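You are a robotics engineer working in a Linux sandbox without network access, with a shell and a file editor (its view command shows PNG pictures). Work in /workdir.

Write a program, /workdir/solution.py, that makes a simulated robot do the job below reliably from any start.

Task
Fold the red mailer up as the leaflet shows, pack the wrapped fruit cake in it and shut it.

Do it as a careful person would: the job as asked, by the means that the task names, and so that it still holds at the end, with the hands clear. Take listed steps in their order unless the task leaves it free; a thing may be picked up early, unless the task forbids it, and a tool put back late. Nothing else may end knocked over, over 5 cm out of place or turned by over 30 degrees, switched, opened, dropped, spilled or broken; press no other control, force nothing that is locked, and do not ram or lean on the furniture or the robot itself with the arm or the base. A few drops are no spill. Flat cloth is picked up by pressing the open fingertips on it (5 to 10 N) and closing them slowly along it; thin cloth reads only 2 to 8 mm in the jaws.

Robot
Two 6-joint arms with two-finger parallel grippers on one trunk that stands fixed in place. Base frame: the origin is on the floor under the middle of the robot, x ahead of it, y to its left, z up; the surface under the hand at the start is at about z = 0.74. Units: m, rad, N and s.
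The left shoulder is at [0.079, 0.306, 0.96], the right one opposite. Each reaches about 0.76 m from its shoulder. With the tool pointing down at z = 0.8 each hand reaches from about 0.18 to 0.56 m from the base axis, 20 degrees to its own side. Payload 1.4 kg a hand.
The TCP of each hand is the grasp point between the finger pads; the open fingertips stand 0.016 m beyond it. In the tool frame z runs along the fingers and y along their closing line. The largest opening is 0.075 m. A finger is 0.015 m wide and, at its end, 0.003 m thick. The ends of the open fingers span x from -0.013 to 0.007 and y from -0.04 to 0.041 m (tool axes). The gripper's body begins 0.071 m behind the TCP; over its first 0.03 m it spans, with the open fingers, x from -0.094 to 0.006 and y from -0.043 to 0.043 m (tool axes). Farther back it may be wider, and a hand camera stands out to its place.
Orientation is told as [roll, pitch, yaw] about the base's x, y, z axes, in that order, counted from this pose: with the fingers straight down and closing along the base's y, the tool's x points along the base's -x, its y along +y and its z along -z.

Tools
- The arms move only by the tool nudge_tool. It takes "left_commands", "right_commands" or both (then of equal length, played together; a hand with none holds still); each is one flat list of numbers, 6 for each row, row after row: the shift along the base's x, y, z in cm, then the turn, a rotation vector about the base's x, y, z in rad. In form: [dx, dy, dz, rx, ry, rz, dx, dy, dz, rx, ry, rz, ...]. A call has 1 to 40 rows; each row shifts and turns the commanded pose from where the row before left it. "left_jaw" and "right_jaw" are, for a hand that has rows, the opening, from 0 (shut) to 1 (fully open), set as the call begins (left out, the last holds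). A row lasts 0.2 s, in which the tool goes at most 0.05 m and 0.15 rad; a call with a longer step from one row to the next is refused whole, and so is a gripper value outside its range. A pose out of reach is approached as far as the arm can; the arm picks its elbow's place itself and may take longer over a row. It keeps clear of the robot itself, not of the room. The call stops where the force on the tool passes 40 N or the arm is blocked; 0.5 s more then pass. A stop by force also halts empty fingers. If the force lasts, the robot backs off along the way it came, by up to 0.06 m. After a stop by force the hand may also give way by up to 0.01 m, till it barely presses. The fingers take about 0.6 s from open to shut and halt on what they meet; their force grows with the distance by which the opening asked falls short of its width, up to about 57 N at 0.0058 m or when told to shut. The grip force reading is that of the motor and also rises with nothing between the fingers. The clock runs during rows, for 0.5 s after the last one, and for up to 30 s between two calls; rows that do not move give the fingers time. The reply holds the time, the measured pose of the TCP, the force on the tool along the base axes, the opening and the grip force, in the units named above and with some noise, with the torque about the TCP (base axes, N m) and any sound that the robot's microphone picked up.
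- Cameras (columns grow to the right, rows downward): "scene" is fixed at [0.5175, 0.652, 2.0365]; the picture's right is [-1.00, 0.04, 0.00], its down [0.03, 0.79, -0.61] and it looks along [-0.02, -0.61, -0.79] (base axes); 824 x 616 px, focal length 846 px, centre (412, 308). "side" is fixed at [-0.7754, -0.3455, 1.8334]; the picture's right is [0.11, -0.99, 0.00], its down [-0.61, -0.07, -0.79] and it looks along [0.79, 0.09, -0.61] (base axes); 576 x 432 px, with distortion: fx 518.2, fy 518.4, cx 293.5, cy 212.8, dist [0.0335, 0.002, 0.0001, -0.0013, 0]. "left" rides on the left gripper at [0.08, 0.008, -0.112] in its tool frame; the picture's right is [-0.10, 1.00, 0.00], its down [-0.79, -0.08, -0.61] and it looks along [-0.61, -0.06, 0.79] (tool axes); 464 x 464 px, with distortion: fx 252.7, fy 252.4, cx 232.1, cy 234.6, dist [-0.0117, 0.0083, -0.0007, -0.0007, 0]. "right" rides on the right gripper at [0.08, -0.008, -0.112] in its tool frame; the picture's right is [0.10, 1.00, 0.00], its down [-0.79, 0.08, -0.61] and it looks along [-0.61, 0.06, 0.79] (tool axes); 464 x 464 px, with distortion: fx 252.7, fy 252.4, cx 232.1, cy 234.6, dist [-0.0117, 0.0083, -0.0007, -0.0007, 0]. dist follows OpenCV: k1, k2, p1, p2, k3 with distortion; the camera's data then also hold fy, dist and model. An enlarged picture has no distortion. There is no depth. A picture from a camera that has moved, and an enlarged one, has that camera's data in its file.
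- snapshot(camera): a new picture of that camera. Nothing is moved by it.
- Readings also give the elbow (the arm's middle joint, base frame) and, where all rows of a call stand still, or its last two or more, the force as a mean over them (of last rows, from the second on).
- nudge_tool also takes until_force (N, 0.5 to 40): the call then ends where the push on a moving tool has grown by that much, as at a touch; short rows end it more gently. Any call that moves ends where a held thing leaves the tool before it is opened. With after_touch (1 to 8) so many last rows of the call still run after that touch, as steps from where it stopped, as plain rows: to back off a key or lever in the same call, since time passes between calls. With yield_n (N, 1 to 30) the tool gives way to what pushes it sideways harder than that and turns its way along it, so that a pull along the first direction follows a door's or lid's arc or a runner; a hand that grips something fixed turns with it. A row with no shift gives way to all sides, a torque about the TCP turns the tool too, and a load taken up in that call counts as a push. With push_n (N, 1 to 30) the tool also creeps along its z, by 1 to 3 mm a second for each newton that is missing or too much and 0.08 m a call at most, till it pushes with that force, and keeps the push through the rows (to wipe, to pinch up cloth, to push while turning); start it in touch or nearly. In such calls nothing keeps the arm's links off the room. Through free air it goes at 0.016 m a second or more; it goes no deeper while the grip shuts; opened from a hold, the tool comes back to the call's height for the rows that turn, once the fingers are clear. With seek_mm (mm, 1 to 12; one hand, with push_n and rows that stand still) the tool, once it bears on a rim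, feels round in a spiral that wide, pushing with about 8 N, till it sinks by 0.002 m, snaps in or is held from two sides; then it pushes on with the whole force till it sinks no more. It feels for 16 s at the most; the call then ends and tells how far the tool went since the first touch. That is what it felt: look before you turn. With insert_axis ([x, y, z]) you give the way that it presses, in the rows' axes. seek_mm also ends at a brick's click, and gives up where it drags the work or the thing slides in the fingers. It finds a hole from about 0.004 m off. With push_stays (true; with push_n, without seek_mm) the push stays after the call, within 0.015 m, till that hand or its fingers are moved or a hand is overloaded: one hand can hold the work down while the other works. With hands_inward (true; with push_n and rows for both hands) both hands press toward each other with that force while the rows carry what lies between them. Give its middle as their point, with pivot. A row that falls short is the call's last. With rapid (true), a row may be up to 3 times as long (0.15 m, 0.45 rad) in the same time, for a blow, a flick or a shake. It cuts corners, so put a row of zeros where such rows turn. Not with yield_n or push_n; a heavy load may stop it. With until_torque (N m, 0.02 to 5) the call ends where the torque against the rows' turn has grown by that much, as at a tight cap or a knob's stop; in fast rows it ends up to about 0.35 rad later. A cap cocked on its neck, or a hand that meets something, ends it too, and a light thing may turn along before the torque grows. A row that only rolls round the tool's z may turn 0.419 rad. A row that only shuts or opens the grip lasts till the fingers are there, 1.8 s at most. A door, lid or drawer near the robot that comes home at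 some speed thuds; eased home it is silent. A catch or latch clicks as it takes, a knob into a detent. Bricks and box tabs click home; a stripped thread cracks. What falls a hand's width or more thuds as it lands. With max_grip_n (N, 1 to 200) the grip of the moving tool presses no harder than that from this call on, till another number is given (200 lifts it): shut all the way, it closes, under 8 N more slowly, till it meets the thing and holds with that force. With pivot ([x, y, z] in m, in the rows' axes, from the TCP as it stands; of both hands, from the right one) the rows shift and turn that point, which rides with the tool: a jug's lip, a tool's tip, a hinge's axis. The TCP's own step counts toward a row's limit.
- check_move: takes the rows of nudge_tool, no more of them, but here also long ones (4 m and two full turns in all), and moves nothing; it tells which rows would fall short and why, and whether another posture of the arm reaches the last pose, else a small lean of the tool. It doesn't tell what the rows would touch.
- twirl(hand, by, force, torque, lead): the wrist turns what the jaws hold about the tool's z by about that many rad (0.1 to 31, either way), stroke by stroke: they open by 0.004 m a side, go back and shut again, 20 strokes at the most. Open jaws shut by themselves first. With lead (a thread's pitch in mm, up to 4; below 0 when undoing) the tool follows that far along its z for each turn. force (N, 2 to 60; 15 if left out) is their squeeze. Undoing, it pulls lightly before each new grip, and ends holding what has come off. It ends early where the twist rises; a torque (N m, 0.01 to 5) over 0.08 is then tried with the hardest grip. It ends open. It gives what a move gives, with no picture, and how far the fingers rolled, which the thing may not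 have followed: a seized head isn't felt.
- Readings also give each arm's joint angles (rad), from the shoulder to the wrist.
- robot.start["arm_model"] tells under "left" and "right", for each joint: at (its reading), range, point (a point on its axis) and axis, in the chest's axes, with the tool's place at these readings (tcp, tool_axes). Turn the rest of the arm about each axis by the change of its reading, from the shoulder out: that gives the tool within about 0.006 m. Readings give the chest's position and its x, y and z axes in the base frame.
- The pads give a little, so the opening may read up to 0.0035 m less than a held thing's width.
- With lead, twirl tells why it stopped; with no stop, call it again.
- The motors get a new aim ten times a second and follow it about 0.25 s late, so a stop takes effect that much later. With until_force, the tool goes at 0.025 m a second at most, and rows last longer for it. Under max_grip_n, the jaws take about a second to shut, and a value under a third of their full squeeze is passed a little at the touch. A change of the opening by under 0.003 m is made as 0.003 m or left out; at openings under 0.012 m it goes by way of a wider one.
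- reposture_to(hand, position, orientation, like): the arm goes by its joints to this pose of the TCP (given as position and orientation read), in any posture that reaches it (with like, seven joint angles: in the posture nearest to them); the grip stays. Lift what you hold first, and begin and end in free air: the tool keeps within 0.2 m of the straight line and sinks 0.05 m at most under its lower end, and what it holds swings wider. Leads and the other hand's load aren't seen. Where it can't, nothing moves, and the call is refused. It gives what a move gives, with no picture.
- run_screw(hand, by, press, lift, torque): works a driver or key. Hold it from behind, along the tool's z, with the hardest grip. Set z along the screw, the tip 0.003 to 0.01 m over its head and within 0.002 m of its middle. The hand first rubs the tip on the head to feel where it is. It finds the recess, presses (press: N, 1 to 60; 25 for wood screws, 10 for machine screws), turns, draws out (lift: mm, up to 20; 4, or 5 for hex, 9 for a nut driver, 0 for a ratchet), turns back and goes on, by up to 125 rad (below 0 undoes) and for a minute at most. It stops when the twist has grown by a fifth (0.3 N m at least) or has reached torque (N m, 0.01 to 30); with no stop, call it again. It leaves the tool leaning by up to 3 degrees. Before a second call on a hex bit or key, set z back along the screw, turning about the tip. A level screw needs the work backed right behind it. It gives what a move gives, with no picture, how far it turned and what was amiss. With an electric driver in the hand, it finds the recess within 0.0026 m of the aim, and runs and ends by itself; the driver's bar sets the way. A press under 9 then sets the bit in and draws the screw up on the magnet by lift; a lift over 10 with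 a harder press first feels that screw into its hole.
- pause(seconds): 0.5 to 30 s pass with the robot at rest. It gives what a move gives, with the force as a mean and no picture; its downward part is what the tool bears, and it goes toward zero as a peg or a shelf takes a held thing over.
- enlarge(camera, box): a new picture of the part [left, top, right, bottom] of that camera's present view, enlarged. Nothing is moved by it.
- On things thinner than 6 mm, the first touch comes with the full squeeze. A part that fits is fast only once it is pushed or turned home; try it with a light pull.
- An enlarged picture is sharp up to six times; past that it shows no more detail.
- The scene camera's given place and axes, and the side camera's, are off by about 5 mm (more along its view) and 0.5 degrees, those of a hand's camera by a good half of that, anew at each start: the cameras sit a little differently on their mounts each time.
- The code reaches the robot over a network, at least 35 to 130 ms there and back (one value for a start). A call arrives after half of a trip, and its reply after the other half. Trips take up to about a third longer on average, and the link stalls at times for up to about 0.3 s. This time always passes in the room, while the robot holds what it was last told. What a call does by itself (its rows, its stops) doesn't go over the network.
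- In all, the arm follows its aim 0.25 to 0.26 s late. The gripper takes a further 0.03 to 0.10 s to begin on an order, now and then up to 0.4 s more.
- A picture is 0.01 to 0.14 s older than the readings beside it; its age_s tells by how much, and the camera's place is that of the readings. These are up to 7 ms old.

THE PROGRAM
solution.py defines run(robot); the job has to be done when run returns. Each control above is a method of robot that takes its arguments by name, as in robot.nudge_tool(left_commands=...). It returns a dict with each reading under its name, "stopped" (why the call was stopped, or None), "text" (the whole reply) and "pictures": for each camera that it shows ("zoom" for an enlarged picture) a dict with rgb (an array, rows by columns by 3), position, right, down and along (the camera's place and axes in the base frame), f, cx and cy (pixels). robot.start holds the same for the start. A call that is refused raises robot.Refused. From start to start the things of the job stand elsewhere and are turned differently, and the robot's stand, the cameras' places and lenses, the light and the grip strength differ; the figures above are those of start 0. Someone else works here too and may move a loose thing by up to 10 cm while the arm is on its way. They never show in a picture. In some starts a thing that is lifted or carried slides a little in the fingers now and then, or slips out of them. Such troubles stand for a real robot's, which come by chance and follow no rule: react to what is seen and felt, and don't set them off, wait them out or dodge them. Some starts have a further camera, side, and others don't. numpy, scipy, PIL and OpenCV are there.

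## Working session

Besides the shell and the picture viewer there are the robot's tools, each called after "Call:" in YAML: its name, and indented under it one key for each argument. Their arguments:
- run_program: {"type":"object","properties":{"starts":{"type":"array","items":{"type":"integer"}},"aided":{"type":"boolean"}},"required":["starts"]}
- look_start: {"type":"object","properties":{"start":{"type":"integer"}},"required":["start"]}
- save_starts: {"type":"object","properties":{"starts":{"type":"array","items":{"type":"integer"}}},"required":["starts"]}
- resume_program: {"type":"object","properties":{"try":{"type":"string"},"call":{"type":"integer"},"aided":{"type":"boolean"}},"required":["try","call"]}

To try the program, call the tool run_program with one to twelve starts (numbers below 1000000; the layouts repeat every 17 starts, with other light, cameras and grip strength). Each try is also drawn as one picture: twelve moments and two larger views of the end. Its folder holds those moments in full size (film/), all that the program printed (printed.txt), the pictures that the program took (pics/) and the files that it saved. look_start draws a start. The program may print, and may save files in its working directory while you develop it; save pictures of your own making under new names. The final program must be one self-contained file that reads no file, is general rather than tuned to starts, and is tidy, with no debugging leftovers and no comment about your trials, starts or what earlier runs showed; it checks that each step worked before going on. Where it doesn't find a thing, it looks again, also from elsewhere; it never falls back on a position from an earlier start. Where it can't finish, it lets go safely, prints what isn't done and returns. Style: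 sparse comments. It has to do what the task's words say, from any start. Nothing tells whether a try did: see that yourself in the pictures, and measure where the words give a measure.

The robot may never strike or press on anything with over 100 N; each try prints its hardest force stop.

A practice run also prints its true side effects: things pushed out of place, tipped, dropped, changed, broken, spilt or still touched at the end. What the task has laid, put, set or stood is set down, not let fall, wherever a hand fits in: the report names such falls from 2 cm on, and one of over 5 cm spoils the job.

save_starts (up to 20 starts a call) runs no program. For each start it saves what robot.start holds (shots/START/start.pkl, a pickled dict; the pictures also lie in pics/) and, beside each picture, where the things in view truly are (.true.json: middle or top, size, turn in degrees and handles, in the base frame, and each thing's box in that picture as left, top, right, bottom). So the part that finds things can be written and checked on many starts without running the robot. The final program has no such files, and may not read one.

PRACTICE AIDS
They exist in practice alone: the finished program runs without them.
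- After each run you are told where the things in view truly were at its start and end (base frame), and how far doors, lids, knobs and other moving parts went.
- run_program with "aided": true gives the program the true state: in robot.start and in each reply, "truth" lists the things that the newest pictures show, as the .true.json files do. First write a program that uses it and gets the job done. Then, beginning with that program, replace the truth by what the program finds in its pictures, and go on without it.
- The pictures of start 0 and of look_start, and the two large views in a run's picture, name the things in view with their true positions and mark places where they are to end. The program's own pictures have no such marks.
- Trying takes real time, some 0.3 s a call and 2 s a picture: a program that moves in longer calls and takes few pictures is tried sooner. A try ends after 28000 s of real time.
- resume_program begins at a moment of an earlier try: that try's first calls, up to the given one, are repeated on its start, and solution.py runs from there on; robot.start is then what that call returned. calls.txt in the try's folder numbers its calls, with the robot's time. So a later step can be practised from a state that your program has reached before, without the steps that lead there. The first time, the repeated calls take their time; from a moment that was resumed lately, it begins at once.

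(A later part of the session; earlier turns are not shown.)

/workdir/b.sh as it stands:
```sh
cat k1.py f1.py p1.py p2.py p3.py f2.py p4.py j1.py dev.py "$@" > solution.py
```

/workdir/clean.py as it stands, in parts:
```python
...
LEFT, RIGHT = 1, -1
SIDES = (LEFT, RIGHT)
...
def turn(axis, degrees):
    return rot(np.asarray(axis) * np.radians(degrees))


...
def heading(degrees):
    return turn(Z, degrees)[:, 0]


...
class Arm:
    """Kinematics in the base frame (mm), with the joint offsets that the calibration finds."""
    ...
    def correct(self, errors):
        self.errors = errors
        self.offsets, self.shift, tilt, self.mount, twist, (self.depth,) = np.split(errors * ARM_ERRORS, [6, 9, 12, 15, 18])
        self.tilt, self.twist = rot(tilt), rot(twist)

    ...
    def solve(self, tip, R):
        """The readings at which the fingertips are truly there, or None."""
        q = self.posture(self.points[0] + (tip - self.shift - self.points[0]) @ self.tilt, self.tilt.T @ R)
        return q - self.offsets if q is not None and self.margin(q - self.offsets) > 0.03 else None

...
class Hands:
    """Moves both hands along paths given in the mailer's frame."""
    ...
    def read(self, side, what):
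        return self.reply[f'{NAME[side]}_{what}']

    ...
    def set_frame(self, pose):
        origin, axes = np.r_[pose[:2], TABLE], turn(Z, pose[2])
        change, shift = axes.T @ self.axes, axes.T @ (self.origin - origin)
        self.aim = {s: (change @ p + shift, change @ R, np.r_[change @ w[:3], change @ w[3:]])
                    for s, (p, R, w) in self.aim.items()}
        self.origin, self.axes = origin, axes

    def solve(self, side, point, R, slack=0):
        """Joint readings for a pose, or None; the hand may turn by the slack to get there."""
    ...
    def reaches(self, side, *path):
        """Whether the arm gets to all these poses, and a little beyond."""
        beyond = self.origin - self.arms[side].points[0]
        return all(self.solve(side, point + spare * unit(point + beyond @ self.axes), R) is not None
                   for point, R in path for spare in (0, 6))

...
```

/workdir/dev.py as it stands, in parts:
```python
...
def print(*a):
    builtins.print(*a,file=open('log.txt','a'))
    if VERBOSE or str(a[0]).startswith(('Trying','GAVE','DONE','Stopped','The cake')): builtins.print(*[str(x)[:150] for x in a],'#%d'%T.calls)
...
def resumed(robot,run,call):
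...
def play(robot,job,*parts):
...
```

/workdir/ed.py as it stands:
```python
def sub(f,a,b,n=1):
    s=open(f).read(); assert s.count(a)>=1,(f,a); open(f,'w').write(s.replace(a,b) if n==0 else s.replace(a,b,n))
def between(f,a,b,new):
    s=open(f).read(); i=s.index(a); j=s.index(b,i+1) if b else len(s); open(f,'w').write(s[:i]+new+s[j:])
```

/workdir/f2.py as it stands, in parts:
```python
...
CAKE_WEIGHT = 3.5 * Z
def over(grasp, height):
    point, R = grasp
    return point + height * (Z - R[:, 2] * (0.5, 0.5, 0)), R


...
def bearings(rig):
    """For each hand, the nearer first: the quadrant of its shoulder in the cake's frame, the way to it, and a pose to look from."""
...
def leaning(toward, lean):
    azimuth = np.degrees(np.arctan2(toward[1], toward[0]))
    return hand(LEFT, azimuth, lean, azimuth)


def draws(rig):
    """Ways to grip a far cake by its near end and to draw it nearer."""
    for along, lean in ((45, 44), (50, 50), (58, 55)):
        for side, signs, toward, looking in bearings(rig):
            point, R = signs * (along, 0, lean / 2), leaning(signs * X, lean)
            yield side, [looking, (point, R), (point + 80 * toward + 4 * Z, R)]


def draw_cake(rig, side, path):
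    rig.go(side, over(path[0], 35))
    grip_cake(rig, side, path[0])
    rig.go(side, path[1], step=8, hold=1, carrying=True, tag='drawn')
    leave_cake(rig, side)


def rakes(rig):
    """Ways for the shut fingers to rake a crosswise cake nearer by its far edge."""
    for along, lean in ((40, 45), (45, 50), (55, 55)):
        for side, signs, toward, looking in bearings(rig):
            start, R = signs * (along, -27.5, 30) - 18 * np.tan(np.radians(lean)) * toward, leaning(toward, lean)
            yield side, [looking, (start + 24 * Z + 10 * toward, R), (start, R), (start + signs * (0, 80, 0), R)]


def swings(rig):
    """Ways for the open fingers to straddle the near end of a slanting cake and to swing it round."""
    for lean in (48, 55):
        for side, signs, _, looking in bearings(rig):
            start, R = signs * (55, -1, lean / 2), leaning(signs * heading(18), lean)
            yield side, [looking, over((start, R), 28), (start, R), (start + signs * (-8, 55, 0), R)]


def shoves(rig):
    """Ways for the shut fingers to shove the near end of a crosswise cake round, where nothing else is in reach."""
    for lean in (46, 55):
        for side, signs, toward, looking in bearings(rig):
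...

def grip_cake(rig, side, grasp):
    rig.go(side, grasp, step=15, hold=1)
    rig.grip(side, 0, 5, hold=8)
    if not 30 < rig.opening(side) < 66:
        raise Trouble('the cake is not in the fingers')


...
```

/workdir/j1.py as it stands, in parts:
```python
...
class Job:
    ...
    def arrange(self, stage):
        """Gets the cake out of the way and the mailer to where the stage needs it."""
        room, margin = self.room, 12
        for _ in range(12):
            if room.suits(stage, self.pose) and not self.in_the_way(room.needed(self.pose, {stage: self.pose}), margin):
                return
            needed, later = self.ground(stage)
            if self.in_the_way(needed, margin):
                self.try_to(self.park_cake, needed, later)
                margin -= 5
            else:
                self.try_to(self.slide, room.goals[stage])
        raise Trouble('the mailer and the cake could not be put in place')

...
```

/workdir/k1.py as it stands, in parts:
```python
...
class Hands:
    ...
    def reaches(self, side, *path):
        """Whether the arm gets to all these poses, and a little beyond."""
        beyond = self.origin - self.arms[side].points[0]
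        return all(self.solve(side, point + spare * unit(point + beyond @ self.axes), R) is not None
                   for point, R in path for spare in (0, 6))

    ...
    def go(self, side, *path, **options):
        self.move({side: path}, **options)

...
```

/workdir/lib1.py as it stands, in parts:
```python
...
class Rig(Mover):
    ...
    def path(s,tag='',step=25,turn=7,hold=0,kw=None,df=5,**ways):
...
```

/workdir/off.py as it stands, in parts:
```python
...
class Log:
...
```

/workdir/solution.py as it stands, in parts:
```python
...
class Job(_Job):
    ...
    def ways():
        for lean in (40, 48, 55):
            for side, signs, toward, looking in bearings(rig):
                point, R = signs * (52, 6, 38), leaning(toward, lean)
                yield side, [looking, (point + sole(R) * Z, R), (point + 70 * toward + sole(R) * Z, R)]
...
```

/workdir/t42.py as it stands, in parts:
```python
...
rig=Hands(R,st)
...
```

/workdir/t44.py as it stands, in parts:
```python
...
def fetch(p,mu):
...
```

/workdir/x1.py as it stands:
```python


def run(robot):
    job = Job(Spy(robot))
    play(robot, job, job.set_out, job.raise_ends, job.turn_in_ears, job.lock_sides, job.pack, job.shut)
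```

```bash
cd /workdir && cat > t47.py <<'E'
exec(open('off.py').read())
st=pickle.load(open('shots/14/start.pkl','rb'))
a=Arm(st,RIGHT); print(a.limits, a.points, a.tcp)
for lean in (45,50,55,60,65,70,75):
    o=[]
    for roll in (0,45,90):
      for yaw in (0,15,30):
        t=-heading(20); R=turn(Z,yaw)@leaning(t,lean)@turn(Z,roll)
        o.append(max((d for d in range(600,790) if a.solve(np.r_[a.points[0][:2],770]-d*t,R) is not None),default=0))
    print(lean,o)
E
python3 t47.py; cat lays.py; python3 t42.py; cat t44.py | head -40
```

```text
[[-2.6  3. ]
 [-1.5  2.1]
 [ 0.   3.1]
 [-1.5  1.5]
 [ 0.   3.1]
 [-2.1  2.1]] [[  60.  -300.   919. ]
 [  80.  -300.   959.9]
 [  80.  -299.9 1223.9]
 [ 325.  -300.  1283.9]
 [ 399.  -300.  1323.5]
 [ 434.3 -300.  1284. ]] [ 565.4 -300.  1240. ]
45 [683, 678, 663, 692, 676, 651, 713, 692, 659]
50 [702, 696, 679, 709, 693, 666, 728, 706, 672]
55 [718, 712, 694, 725, 708, 680, 740, 718, 683]
60 [733, 727, 707, 738, 721, 692, 750, 728, 693]
65 [746, 739, 719, 749, 732, 702, 758, 736, 700]
70 [756, 749, 728, 758, 741, 710, 763, 740, 705]
75 [764, 756, 735, 764, 746, 715, 765, 742, 707]
LAY=[((430,-214),-18,(595,74),165),((358,-214),-53,(609,-36),161),((370,-65),-27,(632,167),20),((341,-158),-76,(635,112),115),((393,-225),-47,(688,-159),73),((300,-205),-46,(687,44),-79),((331,-74),-28,(676,14),-59),((331,-106),-77,(541,62),173),((315,-165),-41,(610,103),-93),((348,-250),-14,(607,118),-55),((370,-122),-16,(666,137),6),((434,-155),-28,(615,187),133),((383,39),-51,(694,6),-96),((450,-54),-75,(561,253),-61),((388,-13),-22,(745,204),-23),((429,-88),-44,(598,229),130),((302,-111),-35,(535,40),-85)]
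ROOM=[(200,710,735,-30),(200,665,630,-90),(93,763,440,-10),(200,770,660,0),(250,710,610,-70),(195,710,665,-50),(160,840,620,50),(115,665,600,-70),(155,710,565,-55),(196,718,750,-20),(210,738,640,-40),(305,410,700,-350),(120,835,430,40),(88,811,620,70),(145,860,500,100),(90,810,565,70),(100,725,500,-55)]
0 (595, 74) 165 (0, 0) [40, 0, 0, 0, 0, 0]
1 (609, -36) 161 (0, 2) [34, 6, 0, 0, 0, 0]
2 (632, 167) 20 (0, 1) [36, 4, 0, 0, 0, 0]
3 (635, 112) 115 (0, 2) [24, 10, 6, 0, 0, 0]
4 (688, -159) 73 (2, 0) [11, 2, 13, 2, 12, 0] 722/61 738/54 729/56 704/61 709/55 727/51 685/70 697/70 703/72 716/59 721/57 713/60
5 (687, 44) -79 (2, 4) [6, 6, 11, 0, 15, 2] 736/51 728/67 731/52 722/55 712/59 720/60 707/63 692/59 696/79 703/81 716/71 729/83 735/70 752/72 735/52 768/58 743/61
6 (676, 14) -59 (1, 0) [18, 9, 1, 6, 5, 1] 745/39 718/81 725/85 744/84 760/84 761/34
7 (541, 62) 173 (0, 0) [40, 0, 0, 0, 0, 0]
8 (610, 103) -93 (2, 0) [14, 4, 20, 0, 2, 0] 681/68 673/80
9 (607, 118) -55 (0, 1) [37, 3, 0, 0, 0, 0]
10 (666, 137) 6 (0, 1) [30, 10, 0, 0, 0, 0]
11 (615, 187) 133 (0, 0) [39, 1, 0, 0, 0, 0]
12 (694, 6) -96 (4, 0) [0, 5, 16, 0, 11, 8] 779/73 776/73 744/72 739/69 744/69 731/81 718/73 707/80 693/71 680/80 689/68 697/62 707/56 722/65 733/65 753/64 749/58 755/62 780/61
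13 (561, 253) -61 (0, 1) [40, 0, 0, 0, 0, 0]
14 (745, 204) -23 (1, 0) [19, 15, 0, 0, 0, 6] 767/14 769/14 766/20 779/16 784/18 768/20
15 (598, 229) 130 (0, 0) [40, 0, 0, 0, 0, 0]
16 (535, 40) -85 (0, 1) [33, 5, 2, 0, 0, 0]
0.024999999999999998 (1, 4)
exec(open('off.py').read())
from lays import *
st=pickle.load(open('shots/14/start.pkl','rb'))
class R: start=st
rig=Hands(R,st)
def pushed(pose,track,mu=0.8,rad=5,c=47):
    """quasi-static push of the cake by a round finger along a track (base xy)"""
    pose=pose.copy()
    for a,b in zip(track,track[1:]):
        n=int(np.linalg.norm(b-a)/0.7)+1
        for f in np.arange(1,n+1)/n:
            Rz=turn(Z,pose[2])[:2,:2]; p=(a+f*(b-a)-pose[:2])@Rz; v=((b-a)/n)@Rz
            q=np.clip(p,(-71,-23.5),(71,23.5)); d=np.linalg.norm(p-q)
            if d>=rad+4 or d==0: continue
            nrm=(q-p)/d; r=q-4*nrm; t=np.array([-nrm[1],nrm[0]]); pen=rad+4-d
            rp=np.array([-r[1],r[0]]); M=np.eye(2)+np.outer(rp,rp)/c**2
            F=np.linalg.solve(M,pen*nrm+(v@t)*t)
            if abs(F@t)>mu*(F@nrm):
                F=nrm+mu*np.sign(F@t)*t; F*=pen/max(nrm@M@F,0.05)
            pose+=np.r_[Rz@F,np.degrees(rp@F/c**2)]
    return pose
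def way(p):
    rig.set_frame(p)
    for k,ways in enumerate((grasps(SIDES,CAKE_GRASPS[2:]),*(w(rig) for w,_ in FETCHES))):
        for j,(s,path) in enumerate(ways):
            if rig.reaches(s,*path): return k,path
    return 5,0
def dth(p):
    sh=min((rig.arms[s].points[0][:2] for s in SIDES),key=lambda q:np.linalg.norm(q-p[:2])); v=p[:2]-sh
    return '%d/%d'%(np.linalg.norm(v),abs((p[2]-np.degrees(np.arctan2(v[1],v[0]))+90)%180-90))
def fetch(p,mu):
    o=dth(p)
    for _ in range(8):
        k,path=way(p)
        if k in(0,5): return k==0,o
        P=np.array([x[0] for x in path[1:]])
        if k==1: p=p+np.r_[(turn(Z,p[2])@(P[1]-P[0]))[:2],0]
        else:
            if k==2: P=P[1:]-path[-1][1][:,2]*(1,1,0)*7.5/abs(path[-1][1][2,2])
            if k==3: P=P[1:]; P=P+np.sign([P[0,0],P[1,1],0])*(11.6,-35.7,0)
```

```bash
cd /workdir && mkdir -p old/ctx14 && cp k1.py f1.py p1.py p2.py p3.py f2.py p4.py j1.py dev.py old/ctx14/ && python3 - <<'E'
from ed import *
s=open('f2.py').read()
a=s.index('def rakes(rig):'); b=s.index('def grip_cake(')
s=s[:a]+'''def rakes(rig):
    """Ways for the shut fingers to rake the cake's near end round; at full stretch they only just hook its far edge."""
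    for along, across, lean in RAKES:
        for side, signs, toward, looking in bearings(rig):
            start, R = signs * (along, -across, 30), leaning(toward, lean)
            yield side, [looking, (start + 24 * Z + 4 * toward, R), (start, R), (start + signs * (-8, 80, 0), R)]


def rake_cake(rig, side, path):
    rig.go(side, over(path[0], 20), jaws=0)
    rig.go(side, *path, step=8, hold=1, tag='raked')
    rig.go(side, (path[-1][0] + 20 * Z, None), over(path[-1], 110))


RAKES = (42, 45, 45), (50, 45, 50), (56, 43, 55), (60, 39, 57), (62, 35, 58)
FETCHES = (draws, draw_cake), (rakes, rake_cake)


'''+s[b:]
open('f2.py','w').write(s)
E
cat > x6.py <<'E'


VERBOSE=True
RAKES=RAKES[-1:]
def run(robot):
    job = resumed(robot,'085_start46',50); rig=job.rig
    play(robot, job, job.fetch_cake)
E
sh b.sh x6.py; python3 t42.py
```

```text
0 (595, 74) 165 (0, 0) [40, 0, 0, 0, 0, 0]
1 (609, -36) 161 (0, 2) [34, 6, 0, 0, 0, 0]
2 (632, 167) 20 (0, 1) [36, 4, 0, 0, 0, 0]
3 (635, 112) 115 (0, 2) [24, 10, 6, 0, 0, 0]
4 (688, -159) 73 (2, 0) [11, 2, 24, 0, 0, 3] 722/61 738/54 729/56
5 (687, 44) -79 (2, 2) [6, 6, 16, 0, 0, 12] 736/51 728/67 731/52 720/60 703/81 716/71 729/83 735/70 752/72 735/52 768/58 743/61
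6 (676, 14) -59 (1, 0) [18, 9, 9, 0, 0, 4] 745/39 744/84 760/84 761/34
7 (541, 62) 173 (0, 0) [40, 0, 0, 0, 0, 0]
8 (610, 103) -93 (2, 0) [14, 4, 22, 0, 0, 0]
9 (607, 118) -55 (0, 1) [37, 3, 0, 0, 0, 0]
10 (666, 137) 6 (0, 1) [30, 10, 0, 0, 0, 0]
11 (615, 187) 133 (0, 0) [39, 1, 0, 0, 0, 0]
12 (694, 6) -96 (2, 7) [0, 5, 21, 0, 0, 14] 779/73 776/73 744/72 739/69 744/69 731/81 718/73 707/80 722/65 733/65 753/64 749/58 755/62 780/61
13 (561, 253) -61 (0, 1) [40, 0, 0, 0, 0, 0]
14 (745, 204) -23 (1, 0) [19, 15, 2, 0, 0, 4] 766/20 779/16 784/18 768/20
15 (598, 229) 130 (0, 0) [40, 0, 0, 0, 0, 0]
16 (535, 40) -85 (0, 1) [33, 5, 2, 0, 0, 0]
0.054411764705882354 (1, 4)
```

Call:
resume_program:
  try: "085_start46"
  call: 50
  aided: true

```text
start 46: the program ran to its end; ended at 164 s after 75 calls; force stops 0; side effects: none; picture: runs/087_start46/film.png
truly, at the start (base frame, m): red mailer middle [0.383, 0.039, 0.741], turned -141.0 degrees; wrapped fruit cake middle [0.694, 0.006, 0.759], turned -96.0 degrees; red mailer inside top [0.386, 0.036, 0.743], turned -141.0 degrees; red mailer right back ear middle [0.337, -0.115, 0.741], turned to 0.0 degrees (shut 90.0, open 0.0); red mailer right outer wall middle [0.274, -0.048, 0.741], turned to 0.0 degrees (shut 90.0, open 0.0); red mailer right wall top middle [0.247, -0.07, 0.741], turned to 0.0 degrees (shut 90.0, open 0.0); red mailer right inner wall middle [0.22, -0.092, 0.741], turned to 0.0 degrees (shut 90.0, open 0.0); red mailer right lid wing middle [0.405, -0.181, 0.741], turned to 0.0 degrees (shut 90.0, open 0.0); red mailer back wall middle [0.441, -0.034, 0.741], turned to -0.0 degrees (shut 90.0, open 0.0); red mailer front wall middle [0.325, 0.112, 0.741], turned to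 0.0 degrees (shut 90.0, open 0.0); red mailer right front ear middle [0.223, 0.028, 0.741], turned to -0.0 degrees (shut 90.0, open 0.0); red mailer lid middle [0.498, -0.105, 0.741], turned to -0.0 degrees (shut 90.0, open 0.0); red mailer left front ear middle [0.429, 0.193, 0.741], turned to -0.0 degrees (shut 90.0, open 0.0); red mailer left outer wall middle [0.493, 0.126, 0.741], turned to 0.0 degrees (shut 90.0, open 0.0); red mailer tuck flap middle [0.553, -0.174, 0.741], turned to -0.0 degrees (shut 90.0, open 0.0); red mailer left wall top middle [0.52, 0.148, 0.741], turned to 0.0 degrees (shut 90.0, open 0.0)
truly, at the end (base frame, m): red mailer middle [0.383, 0.039, 0.741], turned -141.0 degrees; wrapped fruit cake middle [0.741, -0.053, 0.759], turned -100.0 degrees; red mailer inside top [0.386, 0.036, 0.743], turned -141.0 degrees; red mailer left front ear middle [0.429, 0.193, 0.741], turned to -0.0 degrees (shut 90.0, open 0.0); red mailer right lid wing middle [0.405, -0.181, 0.741], turned to 0.0 degrees (shut 90.0, open 0.0); red mailer right back ear middle [0.337, -0.115, 0.741], turned to 0.0 degrees (shut 90.0, open 0.0); red mailer left outer wall middle [0.493, 0.126, 0.741], turned to 0.0 degrees (shut 90.0, open 0.0); red mailer left wall top middle [0.52, 0.148, 0.741], turned to 0.0 degrees (shut 90.0, open 0.0); red mailer lid middle [0.498, -0.105, 0.741], turned to -0.0 degrees (shut 90.0, open 0.0); red mailer left inner wall middle [0.547, 0.17, 0.741], turned to 0.0 degrees (shut 90.0, open 0.0); red mailer back wall middle [0.441, -0.034, 0.741], turned to -0.0 degrees (shut 90.0, open 0.0); red mailer right outer wall middle [0.274, -0.048, 0.741], turned to 0.0 degrees (shut 90.0, open 0.0); red mailer front wall middle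 [0.325, 0.112, 0.741], turned to 0.0 degrees (shut 90.0, open 0.0); red mailer right wall top middle [0.247, -0.07, 0.741], turned to 0.0 degrees (shut 90.0, open 0.0); red mailer right inner wall middle [0.22, -0.092, 0.741], turned to 0.0 degrees (shut 90.0, open 0.0); red mailer tuck flap middle [0.553, -0.174, 0.741], turned to -0.0 degrees (shut 90.0, open 0.0)
truly, parts that move: red mailer right back ear turns from 90 (shut) to 0 (open) degrees: 0 at the start, 0 to 0 on the way, 0 at the end; red mailer right outer wall turns from 90 (shut) to 0 (open) degrees: 0 at the start, 0 to 0 on the way, 0 at the end; red mailer right wall top turns from 90 (shut) to 0 (open) degrees: 0 at the start, 0 to 0 on the way, 0 at the end; red mailer right inner wall turns from 90 (shut) to 0 (open) degrees: 0 at the start, 0 to 0 on the way, 0 at the end; red mailer right lid wing turns from 90 (shut) to 0 (open) degrees: 0 at the start, 0 to 0 on the way, 0 at the end; red mailer back wall turns from 90 (shut) to 0 (open) degrees: -0 at the start, -0 to -0 on the way, -0 at the end; red mailer front wall turns from 90 (shut) to 0 (open) degrees: 0 at the start, 0 to 0 on the way, 0 at the end; red mailer right front ear turns from 90 (shut) to 0 (open) degrees: -0 at the start, -0 to -0 on the way, -0 at the end
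> park_cake #50 t77 #50
Trying again: the cake lies out of reach #50
look #65 bad 0.000 [385 39 -51] err [0.8 -0.2 -0.1] #65
   cake [739 -52 80][-2.6 1.5 0.3] #65
> park_cake #65 t93 #65
Trying again: the cake lies out of reach #65
look #80 bad 0.000 [385 40 -51] err [0.8 -0.1 -0.1] #80
   cake [739 -52 80][-2.4 2.1 0.4] #80
> park_cake #80 t111 #80
Trying again: the cake lies out of reach #80
look #95 bad 0.000 [385 39 -51] err [0.9 -0.1 -0.1] #95
   cake [739 -52 80][-2.4 2.0 0.4] #95
> park_cake #95 t129 #95
Trying again: the cake lies out of reach #95
look #110 bad 0.000 [385 39 -51] err [0.7 -0.1 -0.1] #110
   cake [739 -52 80][-2.5 1.7 0.3] #110
> park_cake #110 t147 #110
Trying again: the cake lies out of reach #110
look #125 bad 0.000 [385 39 -51] err [0.9 -0.2 -0.1] #125
   cake [739 -52 80][-2.5 1.9 0.4] #125
DONE #125
memory 294 #125
```

```bash
cd /workdir && cat > t48.py <<'E'
exec(open('off.py').read())
L=Log('085_start46'); S=[m[2] for m in L.marks if m[0]=='state' and m[1]==50][-1]
class R: start=L.st
rig=Hands(R,L.st)
for s in SIDES: rig.arms[s].correct(S['err'][s]); print(rig.arms[s].shift,np.degrees(rig.arms[s].offsets))
rig.set_frame(S['cake'])
for side,path in rakes(rig):
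    a=rig.arms[side]
    print(side,[(int(rig.reaches(side,p)),int(np.linalg.norm((rig.origin+rig.axes@p[0]-a.points[0])[:2]))) for p in path])
E
python3 t48.py
```

```text
[ 0.  -0.7 -0.5] [-0.6 -0.   0.8 -0.8 -1.4  0.9]
[-0.   0.7 -1.3] [-0.1  0.2  0.3 -0.5 -0.3 -1.7]
-1 [(1, 615), (0, 747), (0, 751), (0, 683)]
1 [(1, 615), (0, 802), (0, 806), (0, 730)]
-1 [(1, 615), (0, 743), (0, 747), (1, 679)]
1 [(1, 615), (0, 800), (0, 804), (0, 728)]
-1 [(1, 615), (0, 739), (0, 743), (1, 675)]
1 [(1, 615), (0, 797), (0, 801), (0, 725)]
-1 [(1, 615), (0, 734), (0, 738), (1, 669)]
1 [(1, 615), (0, 792), (0, 796), (0, 720)]
-1 [(1, 615), (0, 729), (0, 733), (1, 665)]
1 [(1, 615), (0, 788), (0, 792), (1, 716)]
```

```bash
cd /workdir && python3 - <<'E'
from ed import *
s=open('f2.py').read()
a=s.index('def rakes(rig):'); b=s.index('def grip_cake(')
s=s[:a]+'''def rakes(rig):
    """Ways for the shut fingers to rake the cake's near end round; at full stretch they only just hook its far edge."""
    for along, across, lean in RAKES:
        for side, signs, toward, looking in bearings(rig):
            start, R = signs * (along, -across, 31), leaning(toward, lean)
            yield side, [looking, (start + 22 * Z + 4 * toward, R), (start, R), (start + signs * (0, 8, 0), R, -2 * Z),
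                         (start + signs * (-8, 80, 0), R, -2 * Z)]


def shoves(rig):
    """Ways for the shut fingers to shove the end of a crosswise cake round, until it can be raked."""
    for lean in (46, 55):
        for side, signs, toward, looking in bearings(rig):
            points = signs * [(100, 10, 36), (98, 7, 0), (78, 7, 0), (58, 28, 0), (30, 50, 0), (42, 66, 4)] + (lean - 28) * Z
            if abs(toward[1]) > 0.6:
                yield side, [looking, *((point, leaning(toward, lean)) for point in points)]


def rake_cake(rig, side, path):
    rig.go(side, over(path[0], 20), jaws=0)
    rig.go(side, *path, step=8, hold=1, tag='raked')
    rig.go(side, (path[-1][0] + 20 * Z, None), over(path[-1][:2], 110))


RAKES = (42, 45, 45), (50, 45, 50), (56, 43, 55), (60, 39, 58), (62, 36, 60)
FETCHES = (draws, draw_cake), (rakes, rake_cake), (shoves, rake_cake)


'''+s[b:]
open('f2.py','w').write(s)
sub('k1.py',"for point, R in path for spare in (0, 6))","for point, R, *_ in path for spare in (0, 6))")
E
cat > x6.py <<'E'


VERBOSE=True
RAKES=RAKES[-1:]
def run(robot):
    job = resumed(robot,'085_start46',50); rig=job.rig
    play(robot, job, job.fetch_cake)
E
sh b.sh x6.py
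```

```text
(no output)
```

Call:
resume_program:
  try: "085_start46"
  call: 50
  aided: true

```text
start 46: the program ran to its end; ended at 195 s after 84 calls; force stops 0; side effects: none; picture: runs/088_start46/film.png
truly, at the start (base frame, m): red mailer middle [0.383, 0.039, 0.741], turned -141.0 degrees; wrapped fruit cake middle [0.694, 0.006, 0.759], turned -96.0 degrees; red mailer inside top [0.386, 0.036, 0.743], turned -141.0 degrees; red mailer right back ear middle [0.337, -0.115, 0.741], turned to 0.0 degrees (shut 90.0, open 0.0); red mailer right outer wall middle [0.274, -0.048, 0.741], turned to 0.0 degrees (shut 90.0, open 0.0); red mailer right wall top middle [0.247, -0.07, 0.741], turned to 0.0 degrees (shut 90.0, open 0.0); red mailer right inner wall middle [0.22, -0.092, 0.741], turned to 0.0 degrees (shut 90.0, open 0.0); red mailer right lid wing middle [0.405, -0.181, 0.741], turned to 0.0 degrees (shut 90.0, open 0.0); red mailer back wall middle [0.441, -0.034, 0.741], turned to -0.0 degrees (shut 90.0, open 0.0); red mailer front wall middle [0.325, 0.112, 0.741], turned to 0.0 degrees (shut 90.0, open 0.0); red mailer right front ear middle [0.223, 0.028, 0.741], turned to -0.0 degrees (shut 90.0, open 0.0); red mailer lid middle [0.498, -0.105, 0.741], turned to -0.0 degrees (shut 90.0, open 0.0); red mailer left front ear middle [0.429, 0.193, 0.741], turned to -0.0 degrees (shut 90.0, open 0.0); red mailer left outer wall middle [0.493, 0.126, 0.741], turned to 0.0 degrees (shut 90.0, open 0.0); red mailer tuck flap middle [0.553, -0.174, 0.741], turned to -0.0 degrees (shut 90.0, open 0.0); red mailer left wall top middle [0.52, 0.148, 0.741], turned to 0.0 degrees (shut 90.0, open 0.0)
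truly, at the end (base frame, m): red mailer middle [0.354, 0.028, 0.741], turned -153.0 degrees; wrapped fruit cake middle [0.633, -0.022, 0.759], turned -138.0 degrees; red mailer inside top [0.355, 0.024, 0.743], turned -153.0 degrees; red mailer left front ear middle [0.43, 0.169, 0.742], turned to 0.0 degrees (shut 90.0, open 0.0); red mailer lid middle [0.437, -0.137, 0.741], turned to -0.0 degrees (shut 90.0, open 0.0); red mailer right lid wing middle [0.33, -0.192, 0.742], turned to 0.0 degrees (shut 90.0, open 0.0); red mailer back wall middle [0.395, -0.055, 0.741], turned to -0.0 degrees (shut 90.0, open 0.0); red mailer right back ear middle [0.277, -0.114, 0.742], turned to 0.0 degrees (shut 90.0, open 0.0); red mailer tuck flap middle [0.476, -0.215, 0.741], turned to 0.0 degrees (shut 90.0, open 0.0); red mailer left outer wall middle [0.478, 0.091, 0.742], turned to 0.0 degrees (shut 90.0, open 0.0); red mailer left wall top middle [0.51, 0.107, 0.742], turned to -0.0 degrees (shut 90.0, open 0.0); red mailer left inner wall middle [0.54, 0.122, 0.742], turned to -0.0 degrees (shut 90.0, open 0.0); red mailer front wall middle [0.312, 0.111, 0.741], turned to 0.0 degrees (shut 90.0, open 0.0); red mailer left lid wing middle [0.545, -0.083, 0.742], turned to 0.0 degrees (shut 90.0, open 0.0); red mailer right outer wall middle [0.229, -0.035, 0.742], turned to 0.0 degrees (shut 90.0, open 0.0); red mailer left back ear middle [0.513, 0.006, 0.742], turned to 0.0 degrees (shut 90.0, open 0.0)
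truly, parts that move: red mailer right back ear turns from 90 (shut) to 0 (open) degrees: 0 at the start, 0 to 0 on the way, 0 at the end; red mailer right outer wall turns from 90 (shut) to 0 (open) degrees: 0 at the start, 0 to 0 on the way, 0 at the end; red mailer right wall top turns from 90 (shut) to 0 (open) degrees: 0 at the start, 0 to 0 on the way, -0 at the end; red mailer right inner wall turns from 90 (shut) to 0 (open) degrees: 0 at the start, 0 to 0 on the way, -0 at the end; red mailer right lid wing turns from 90 (shut) to 0 (open) degrees: 0 at the start, 0 to 0 on the way, 0 at the end; red mailer back wall turns from 90 (shut) to 0 (open) degrees: -0 at the start, -0 to -0 on the way, -0 at the end; red mailer front wall turns from 90 (shut) to 0 (open) degrees: 0 at the start, 0 to 0 on the way, 0 at the end; red mailer right front ear turns from 90 (shut) to 0 (open) degrees: -0 at the start, -0 to -0 on the way, 0 at the end
> park_cake #50 t77 #50
   cake [744 -53 80][2.0 0.7 -0.2] #54
   cake [743 -51 80][1.6 2.5 0.0] #56
   raked r[-43 67 28] e[-1 1 -3] F[1 -1 -1] w0.0 box[26 370 -131]/0 cake[33 11 167]/0 #58
   cake [734 -16 67][-3.4 0.7 0.1] #64
look #77 bad 0.000 [385 39 -51] err [0.9 -0.3 -0.1] #77
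   cake [735 -16 67][-2.3 0.8 0.3] #77
> park_cake #77 t115 #77
   cake [739 -16 67][1.7 0.8 -0.0] #81
   cake [740 -16 67][2.3 0.5 -0.1] #83
   raked r[-53 36 39] e[1 -8 8] F[1 -3 2] w0.0 cake[10 41 156]/0 #85
   cake [703 10 42][-2.8 -0.8 0.2] #91
look #104 bad 0.000 [385 39 -51] err [0.6 -0.2 -0.1] #104
   cake [704 10 42][-1.5 -0.3 0.3] #104
> park_cake #104 t153 #104
   cake [708 12 42][2.6 1.4 -0.2] #108
   cake [709 11 42][2.7 1.1 -0.2] #110
   drawn r[-128 24 27] e[-1 0 -2] F[2 0 -1] w55.1 box[-253 248 -105]/0 cake[-78 24 -180]/0 #114
   left cake r[-160 24 117] e[1 1 -2] F[0 0 0] w74.9 #116
   cake [631 -23 43][-2.4 -0.7 0.8] #121
look #134 bad 0.000 [355 28 -63] err [0.2 -0.6 0.0] #134
   cake [632 -22 42][-2.1 0.2 0.6] #134
DONE #134
memory 298 #134
```

```bash
cd /workdir && python3 - <<'E'
from ed import *
sub('f2.py',"""            yield side, [looking, (point, R), (point + 80 * toward + 4 * Z, R)]
""","""            lifted = [(point + way * toward + 9 * Z, R, CAKE_WEIGHT / 2) for way in (8, 80)]
            yield side, [looking, (point, R), *lifted, (point + 80 * toward + 2 * Z, R)]
""")
sub('f2.py',"rig.go(side, path[1], step=8, hold=1, carrying=True, tag='drawn')","rig.go(side, *path[1:], step=8, hold=1, carrying=True, tag='drawn')")
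E
grep -n "rake\|draw" dry.py; cat dry.py | head -80
```

```text
57:    _turn=rake_cake
61:            if k.get('tag')=='raked': P.extend(p[0] for p in path)
64:        s=np.sign([P[1][0],P[-1][1]]); d=(0,42,20) if len(P)==3 else (-43,14,13); print(' raked',P[1],end='')
66:    globals()['rake_cake']=turned
67:    _draw=draw_cake
68:    def drawn(rig,side,path):
69:        _draw(rig,side,path); print(' drawn',path[0][0],end=''); job.cake=job.cake+np.r_[(turn(Z,job.cake[2])@(path[1][0]-path[0][0]))[:2],0]
70:    globals()['draw_cake']=drawn
76:    globals()['rake_cake']=_turn; globals()['draw_cake']=_draw
"""dry run of the whole job with ideal arms and make-believe perception: python3 dry.py LAYOUT"""
import sys,pickle,io,contextlib
for f in 'k1 f1 p1 p2 p3 f2 p4 j1'.split(): exec(open(f+'.py').read().replace("raise Trouble('a finger slid off the card')",'pass'))
from lays import *
src=open('syn.py').read(); exec(src[src.index('def frame'):src.index('def cloud')])
np.set_printoptions(precision=0,suppress=True,linewidth=200)
class Fake:
    def __init__(s,i):
        s.start=pickle.load(open(f'shots/{i}/start.pkl','rb')); s.arm={k:Arm(s.start,k) for k in SIDES}; s.n=0; s.t=0; s.width=3
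        s.r={k:v for k,v in s.start.items() if k not in('pictures','arm_model')}; s.r.update(text='click, click',stopped=None); s.pts=[]
    def nudge_tool(s,**k):
        s.n+=1
        for h in SIDES:
            n=NAME[h]; rows=np.reshape(k.get(n+'_commands',[]),(-1,6)); assert len(rows)<=40
            p=np.array(s.r[n+'_position'])*1000; R=Rotation.from_euler('xyz',s.r[n+'_orientation']).as_matrix()@DOWN; q=None
            for w in rows:
                assert np.linalg.norm(w[:3])<=5 and np.linalg.norm(w[3:])<=.15
                p,R=p+w[:3]*10,rot(w[3:])@R; q=s.arm[h].posture(p+TIP*R[:,2],R)
                if q is None or s.arm[h].margin(q)<0: print('  BEYOND',n,s.n,p,None if q is None else '%.1f'%np.degrees(s.arm[h].margin(q)))
            s.r[n+'_position']=p/1000; s.r[n+'_orientation']=Rotation.from_matrix(R@DOWN).as_euler('xyz')
            if q is not None: j=np.zeros(7); j[JOINTS]=q; s.r[n+'_joint angles']=j
            if n+'_jaw' in k: s.r[n+'_opening']=max(k[n+'_jaw']*.075,.055 if k['max_grip_n']==5 else .003)
        s.t+=.5+.2*max(len(k.get(NAME[h]+'_commands',[])) for h in SIDES)/6; return dict(s.r)
    def pause(s,seconds): s.t+=seconds; return dict(s.r)
Hands.say=lambda *a:None
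st=lambda *a:None
_move=Hands.move
Hands.move=lambda s,paths,tag=None,**k:_move(s,paths,**k)
SEED=0
def dry(i):
    global find_cake,find_mailer,table_votes,Room
    J=np.random.default_rng(SEED).normal(size=8)*(SEED>0); L0=LAY[i]; LAY[i]=(tuple(L0[0]+J[:2]*8),L0[1]+J[2]*2,tuple(L0[2]+J[3:5]*(50 if SEED>=100 else 8)),L0[3]+J[5]*(20 if SEED>=100 else 3)); R0=ROOM[i]; ROOM[i]=(R0[0]+J[:2]@frame(i)[0][:2]*8+J[6]*4,R0[1],R0[2]+J[7]*15,R0[3]); room,pose,cake=synth(i); LAY[i]=L0; ROOM[i]=R0; R=Fake(i); job=Job(R); E=job.eyes
    E.view=lambda side:None
    def survey(): E.overview(); E.poses=[pose]; E.circle(laid(50*X,pose))
    E.survey=survey; E.sight=lambda v:len(v); job.map_room=lambda:setattr(job,'room',room)
    find_cake=lambda v,c,r:(cake if job.cake is None else job.cake).copy()
    find_mailer=lambda v,p,a,o:(0,p,{**a,**o}); job.holds_cake=lambda:job.rig.opening(1)==64 or job.rig.opening(-1)==64
    t=job.try_to
    def try_to(action,*a,**k):
        t(action,*a,**k); n=action.__name__
        if n in('park_cake','pack_cake') and not job.packed: print(' cake',job.cake,end='')
        if n=='slide': print(' box',job.pose,end='')
    job.try_to=try_to
    global drag_hold
    if 'c' in sys.argv:
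        _go=job.rig.move
        def mv(paths,tag=None,**k):
            if tag=='dragged':
                for s,path in paths.items():
                    o=[]
                    for p,Rr,w in (path[0],path[-1]):
                        a=job.rig.arms[s]; q=job.rig.solve(s,p,Rr,18); d=lambda F:(a.chain(q+a.give(q,np.r_[F,0,0,0]))[0]+16*a.chain(q+a.give(q,np.r_[F,0,0,0]))[1][:,2]-a.chain(q)[0]-16*a.chain(q)[1][:,2])[2]
                        o+=['%s k%.1f c%.2f'%(p[:2],1/d(Z),d(Z-.6*unit(w*(1,1,0)))/d(Z))]
                    print('\n   ',NAME[s],*o,end='')
            _go(paths,**k)
        job.rig.move=mv
    _turn=rake_cake
    def turned(rig,side,path):
        g=rig.go; P=[]
        def go(side,*path,**k):
            if k.get('tag')=='raked': P.extend(p[0] for p in path)
            g(side,*path,**k)
        rig.go=go; _turn(rig,side,path); del rig.go
        s=np.sign([P[1][0],P[-1][1]]); d=(0,42,20) if len(P)==3 else (-43,14,13); print(' raked',P[1],end='')
        job.cake=job.cake+np.r_[turn(Z,job.cake[2])[:2,:2]@(s*d[:2]),d[2]*s.prod()]
    globals()['rake_cake']=turned
    _draw=draw_cake
    def drawn(rig,side,path):
        _draw(rig,side,path); print(' drawn',path[0][0],end=''); job.cake=job.cake+np.r_[(turn(Z,job.cake[2])@(path[1][0]-path[0][0]))[:2],0]
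    globals()['draw_cake']=drawn
    print(i,end=':')
    try:
        for part in (job.set_out, job.raise_ends, job.turn_in_ears, job.lock_sides, job.pack, job.shut): part()
        print(' DONE calls',R.n,'t %.0f'%R.t)
    except Trouble as e: print(' GAVE UP',e)
    globals()['rake_cake']=_turn; globals()['draw_cake']=_draw
for i in sys.argv[1:]:
    if i[0]=='s': SEED=int(i[1:])
    elif i!='c': dry(int(i))
```

```bash
cd /workdir && python3 - <<'E'
s=open('dry.py').read()
a=s.index("    _turn=rake_cake"); b=s.index("    print(i,end=':')")
s=s[:a]+'''    _F=FETCHES
    def hook(ways,fetch):
        def done(rig,side,path):
            fetch(rig,side,path); n=ways.__name__; print(' '+n,path[1][0],end='')
            if n=='draws': job.cake=job.cake+np.r_[(turn(Z,job.cake[2])@(path[-1][0]-path[0][0]))[:2],0]; return
            s=np.sign([path[1][0][0],path[-1][0][1]]); d=(-12,41,24) if n=='rakes' else (-35,12,13)
            job.cake=job.cake+np.r_[turn(Z,job.cake[2])[:2,:2]@(s*d[:2]),d[2]*s.prod()]
        return ways,done
    globals()['FETCHES']=[hook(*f) for f in _F]
'''+s[b:]
s=s.replace("globals()['rake_cake']=_turn; globals()['draw_cake']=_draw","globals()['FETCHES']=_F")
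open('dry.py','w').write(s)
E
(python3 dry.py 0 1 2 3 4 5 6 7 8 s101 4 5 6 8 12 14 > d1.txt 2>&1 &) ; python3 dry.py 9 10 11 12 13 14 15 16 s102 4 5 6 8 12 14 > d2.txt 2>&1; sleep 20; cut -c1-330 d1.txt d2.txt
```

```text
0: cake [656. 134. 164.] box [371. -69. -28.] box [395. -54.   0.] cake [656. 134. 164.] DONE calls 417 t 982
1: cake [656. 134. 164.] box [371. -69. -28.] box [395. -54.   0.] cake [656. 134. 164.] DONE calls 417 t 983
2: cake [656. 270.  -3.] box [374.  84. -26.] box [395.  54.   2.] cake [656. 270.  -3.] DONE calls 417 t 984
3: cake [656. 134. 164.] box [371. -69. -28.] box [395. -54.   0.] cake [656. 134. 164.] DONE calls 417 t 982
4: rakes [-42. -45.  31.] cake [ 652. -136.   49.] cake [600.  21.   9.] cake [680. 182. -11.] box [ 371. -141.  -28.] box [ 416. -102.    0.] cake [680. 182. -11.] DONE calls 449 t 1049
5: rakes [-50.  45.  31.] cake [649.  24. -55.] cake [656. 142. -15.] box [377. -57. -26.] box [395. -48.   0.] cake [656. 142. -15.] DONE calls 433 t 1013
6: draws [-51.  -5.  31.] cake [602.  44. -59.] cake [656. 198. -10.] box [374. -12. -26.] box [395.   0.   0.] cake [656. 198. -10.] DONE calls 436 t 1013
7: cake [656. 166. 167.] box [360.   6. -42.] box [371.  51. -28.] box [392. -24.   0.] cake [656. 166. 167.] DONE calls 433 t 1013
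8: rakes [-42.  45.  31.] cake [568.  93. -69.] cake [656. 198. -10.] box [371.  -6. -28.] box [392.   0.   0.] cake [656. 198. -10.] DONE calls 433 t 1012
4: rakes [-56. -43.  31.] cake [ 687. -156.   56.] cake [592.  59.  -9.] cake [672. 142. -14.] box [ 377. -156.  -26.] box [ 419. -120.    2.] cake [672. 142. -14.] DONE calls 449 t 1050
5: rakes [-60.  39.  31.] cake [689.   4. -48.] draws [-52.  -3.  31.] cake [616.  36. -48.] cake [664. 190. -10.] box [371. -81. -28.] box [398. -63.   0.] cake [664. 190. -10.] DONE calls 452 t 1048
6: draws [-57.  -4.  34.] cake [639.  30. -52.] cake [656. 182. -11.] box [371. -33. -28.] box [398. -18.   2.] cake [656. 182. -11.] DONE calls 436 t 1016
8: rakes [-42.  45.  31.] cake [607.  72. -62.] cake [656. 182. -11.] box [374. -24. -26.] box [392. -15.   0.] cake [656. 182. -11.] DONE calls 433 t 1014
12: shoves [98. -7. 27.] cake [ 718.   25. -102.] shoves [-98.  -7.  27.] cake [700.  -7. -89.] rakes [60. 39. 31.] cake [ 658.    4. -113.] draws [56. -5. 34.] cake [ 585.  -28. -113.] cake [ 616. -298. -180.] box [374.  24. -26.] box [410.  60.  -2.] cake [ 616. -298. -180.] DONE calls 484 t 1115
14: box [374. -12. -26.] draws [-58.  -1.  34.] cake [703. 200. -16.] cake [664. 254.  -4.] box [434.  54.  -6.] cake [672. 142. -14.] cake [672. 142. -14.] DONE calls 452 t 1050
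9: cake [664. 198. -10.] box [377. -60. -26.] box [395. -51.   0.] cake [664. 198. -10.] DONE calls 417 t 982
10: box [377. -81. -26.] box [398. -66.   0.] cake [666. 137.   6.] DONE calls 401 t 948
11: cake [656. 198. 170.] box [404.   0.   0.] cake [656. 198. 170.] DONE calls 402 t 954
12: rakes [-60.  39.  31.] cake [652.  -2. -72.] draws [-55.  -6.  34.] cake [579.  31. -72.] cake [672. 270.  -3.] box [371.  42. -28.] box [404.  72.  -2.] cake [672. 270.  -3.] DONE calls 451 t 1046
13: cake [664. 278.  -2.] box [371.  87. -28.] box [392.  18.   0.] cake [664. 278.  -2.] DONE calls 417 t 984
14: box [371.   6. -28.] draws [-53.  -2.  31.] cake [666. 214. -23.] cake [664. 262.  -4.] box [425.  66.  -6.] cake [680. 174. -11.] cake [680. 174. -11.] DONE calls 452 t 1050
15: cake [664. 254. 176.] box [371.  87. -28.] box [392.  33.   0.] cake [664. 254. 176.] DONE calls 417 t 984
16: cake [656. 198. -10.] box [374.  72. -26.] box [392.   0.   0.] cake [656. 198. -10.] DONE calls 417 t 985
4: rakes [-42. -45.  31.] cake [ 593. -177.   66.] cake [587.  37.   8.] cake [680. 182. -11.] box [ 371. -129.  -28.] box [410. -96.   0.] cake [680. 182. -11.] DONE calls 449 t 1050
5: cake [656. 150. -14.] box [377. -45. -26.] box [392. -39.   0.] cake [656. 150. -14.] DONE calls 417 t 982
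6: cake [656. 198. -10.] box [374.   0. -26.] box [392.   0.   0.] cake [656. 198. -10.] DONE calls 417 t 982
8: cake [656. 198. -10.] box [371.   6. -28.] box [392.   0.   0.] cake [656. 198. -10.] DONE calls 417 t 981
12: draws [-63.  -6.  36.] cake [568.  11. -79.] cake [ 519. -135.  -18.] cake [ 568. -266.    4.] box [371.  54. -28.] box [398.  72.   0.] cake [ 568. -266.    4.] DONE calls 451 t 1046
14: cake [680. 254.  -4.] box [371.  18. -28.] box [410.  57.  -2.] cake [680. 254.  -4.] DONE calls 417 t 981
```

```bash
cd /workdir && python3 - <<'E'
from ed import *
sub('j1.py',"margin -= 5","margin -= 3")
E
sh b.sh x1.py
```

```text
(no output)
```

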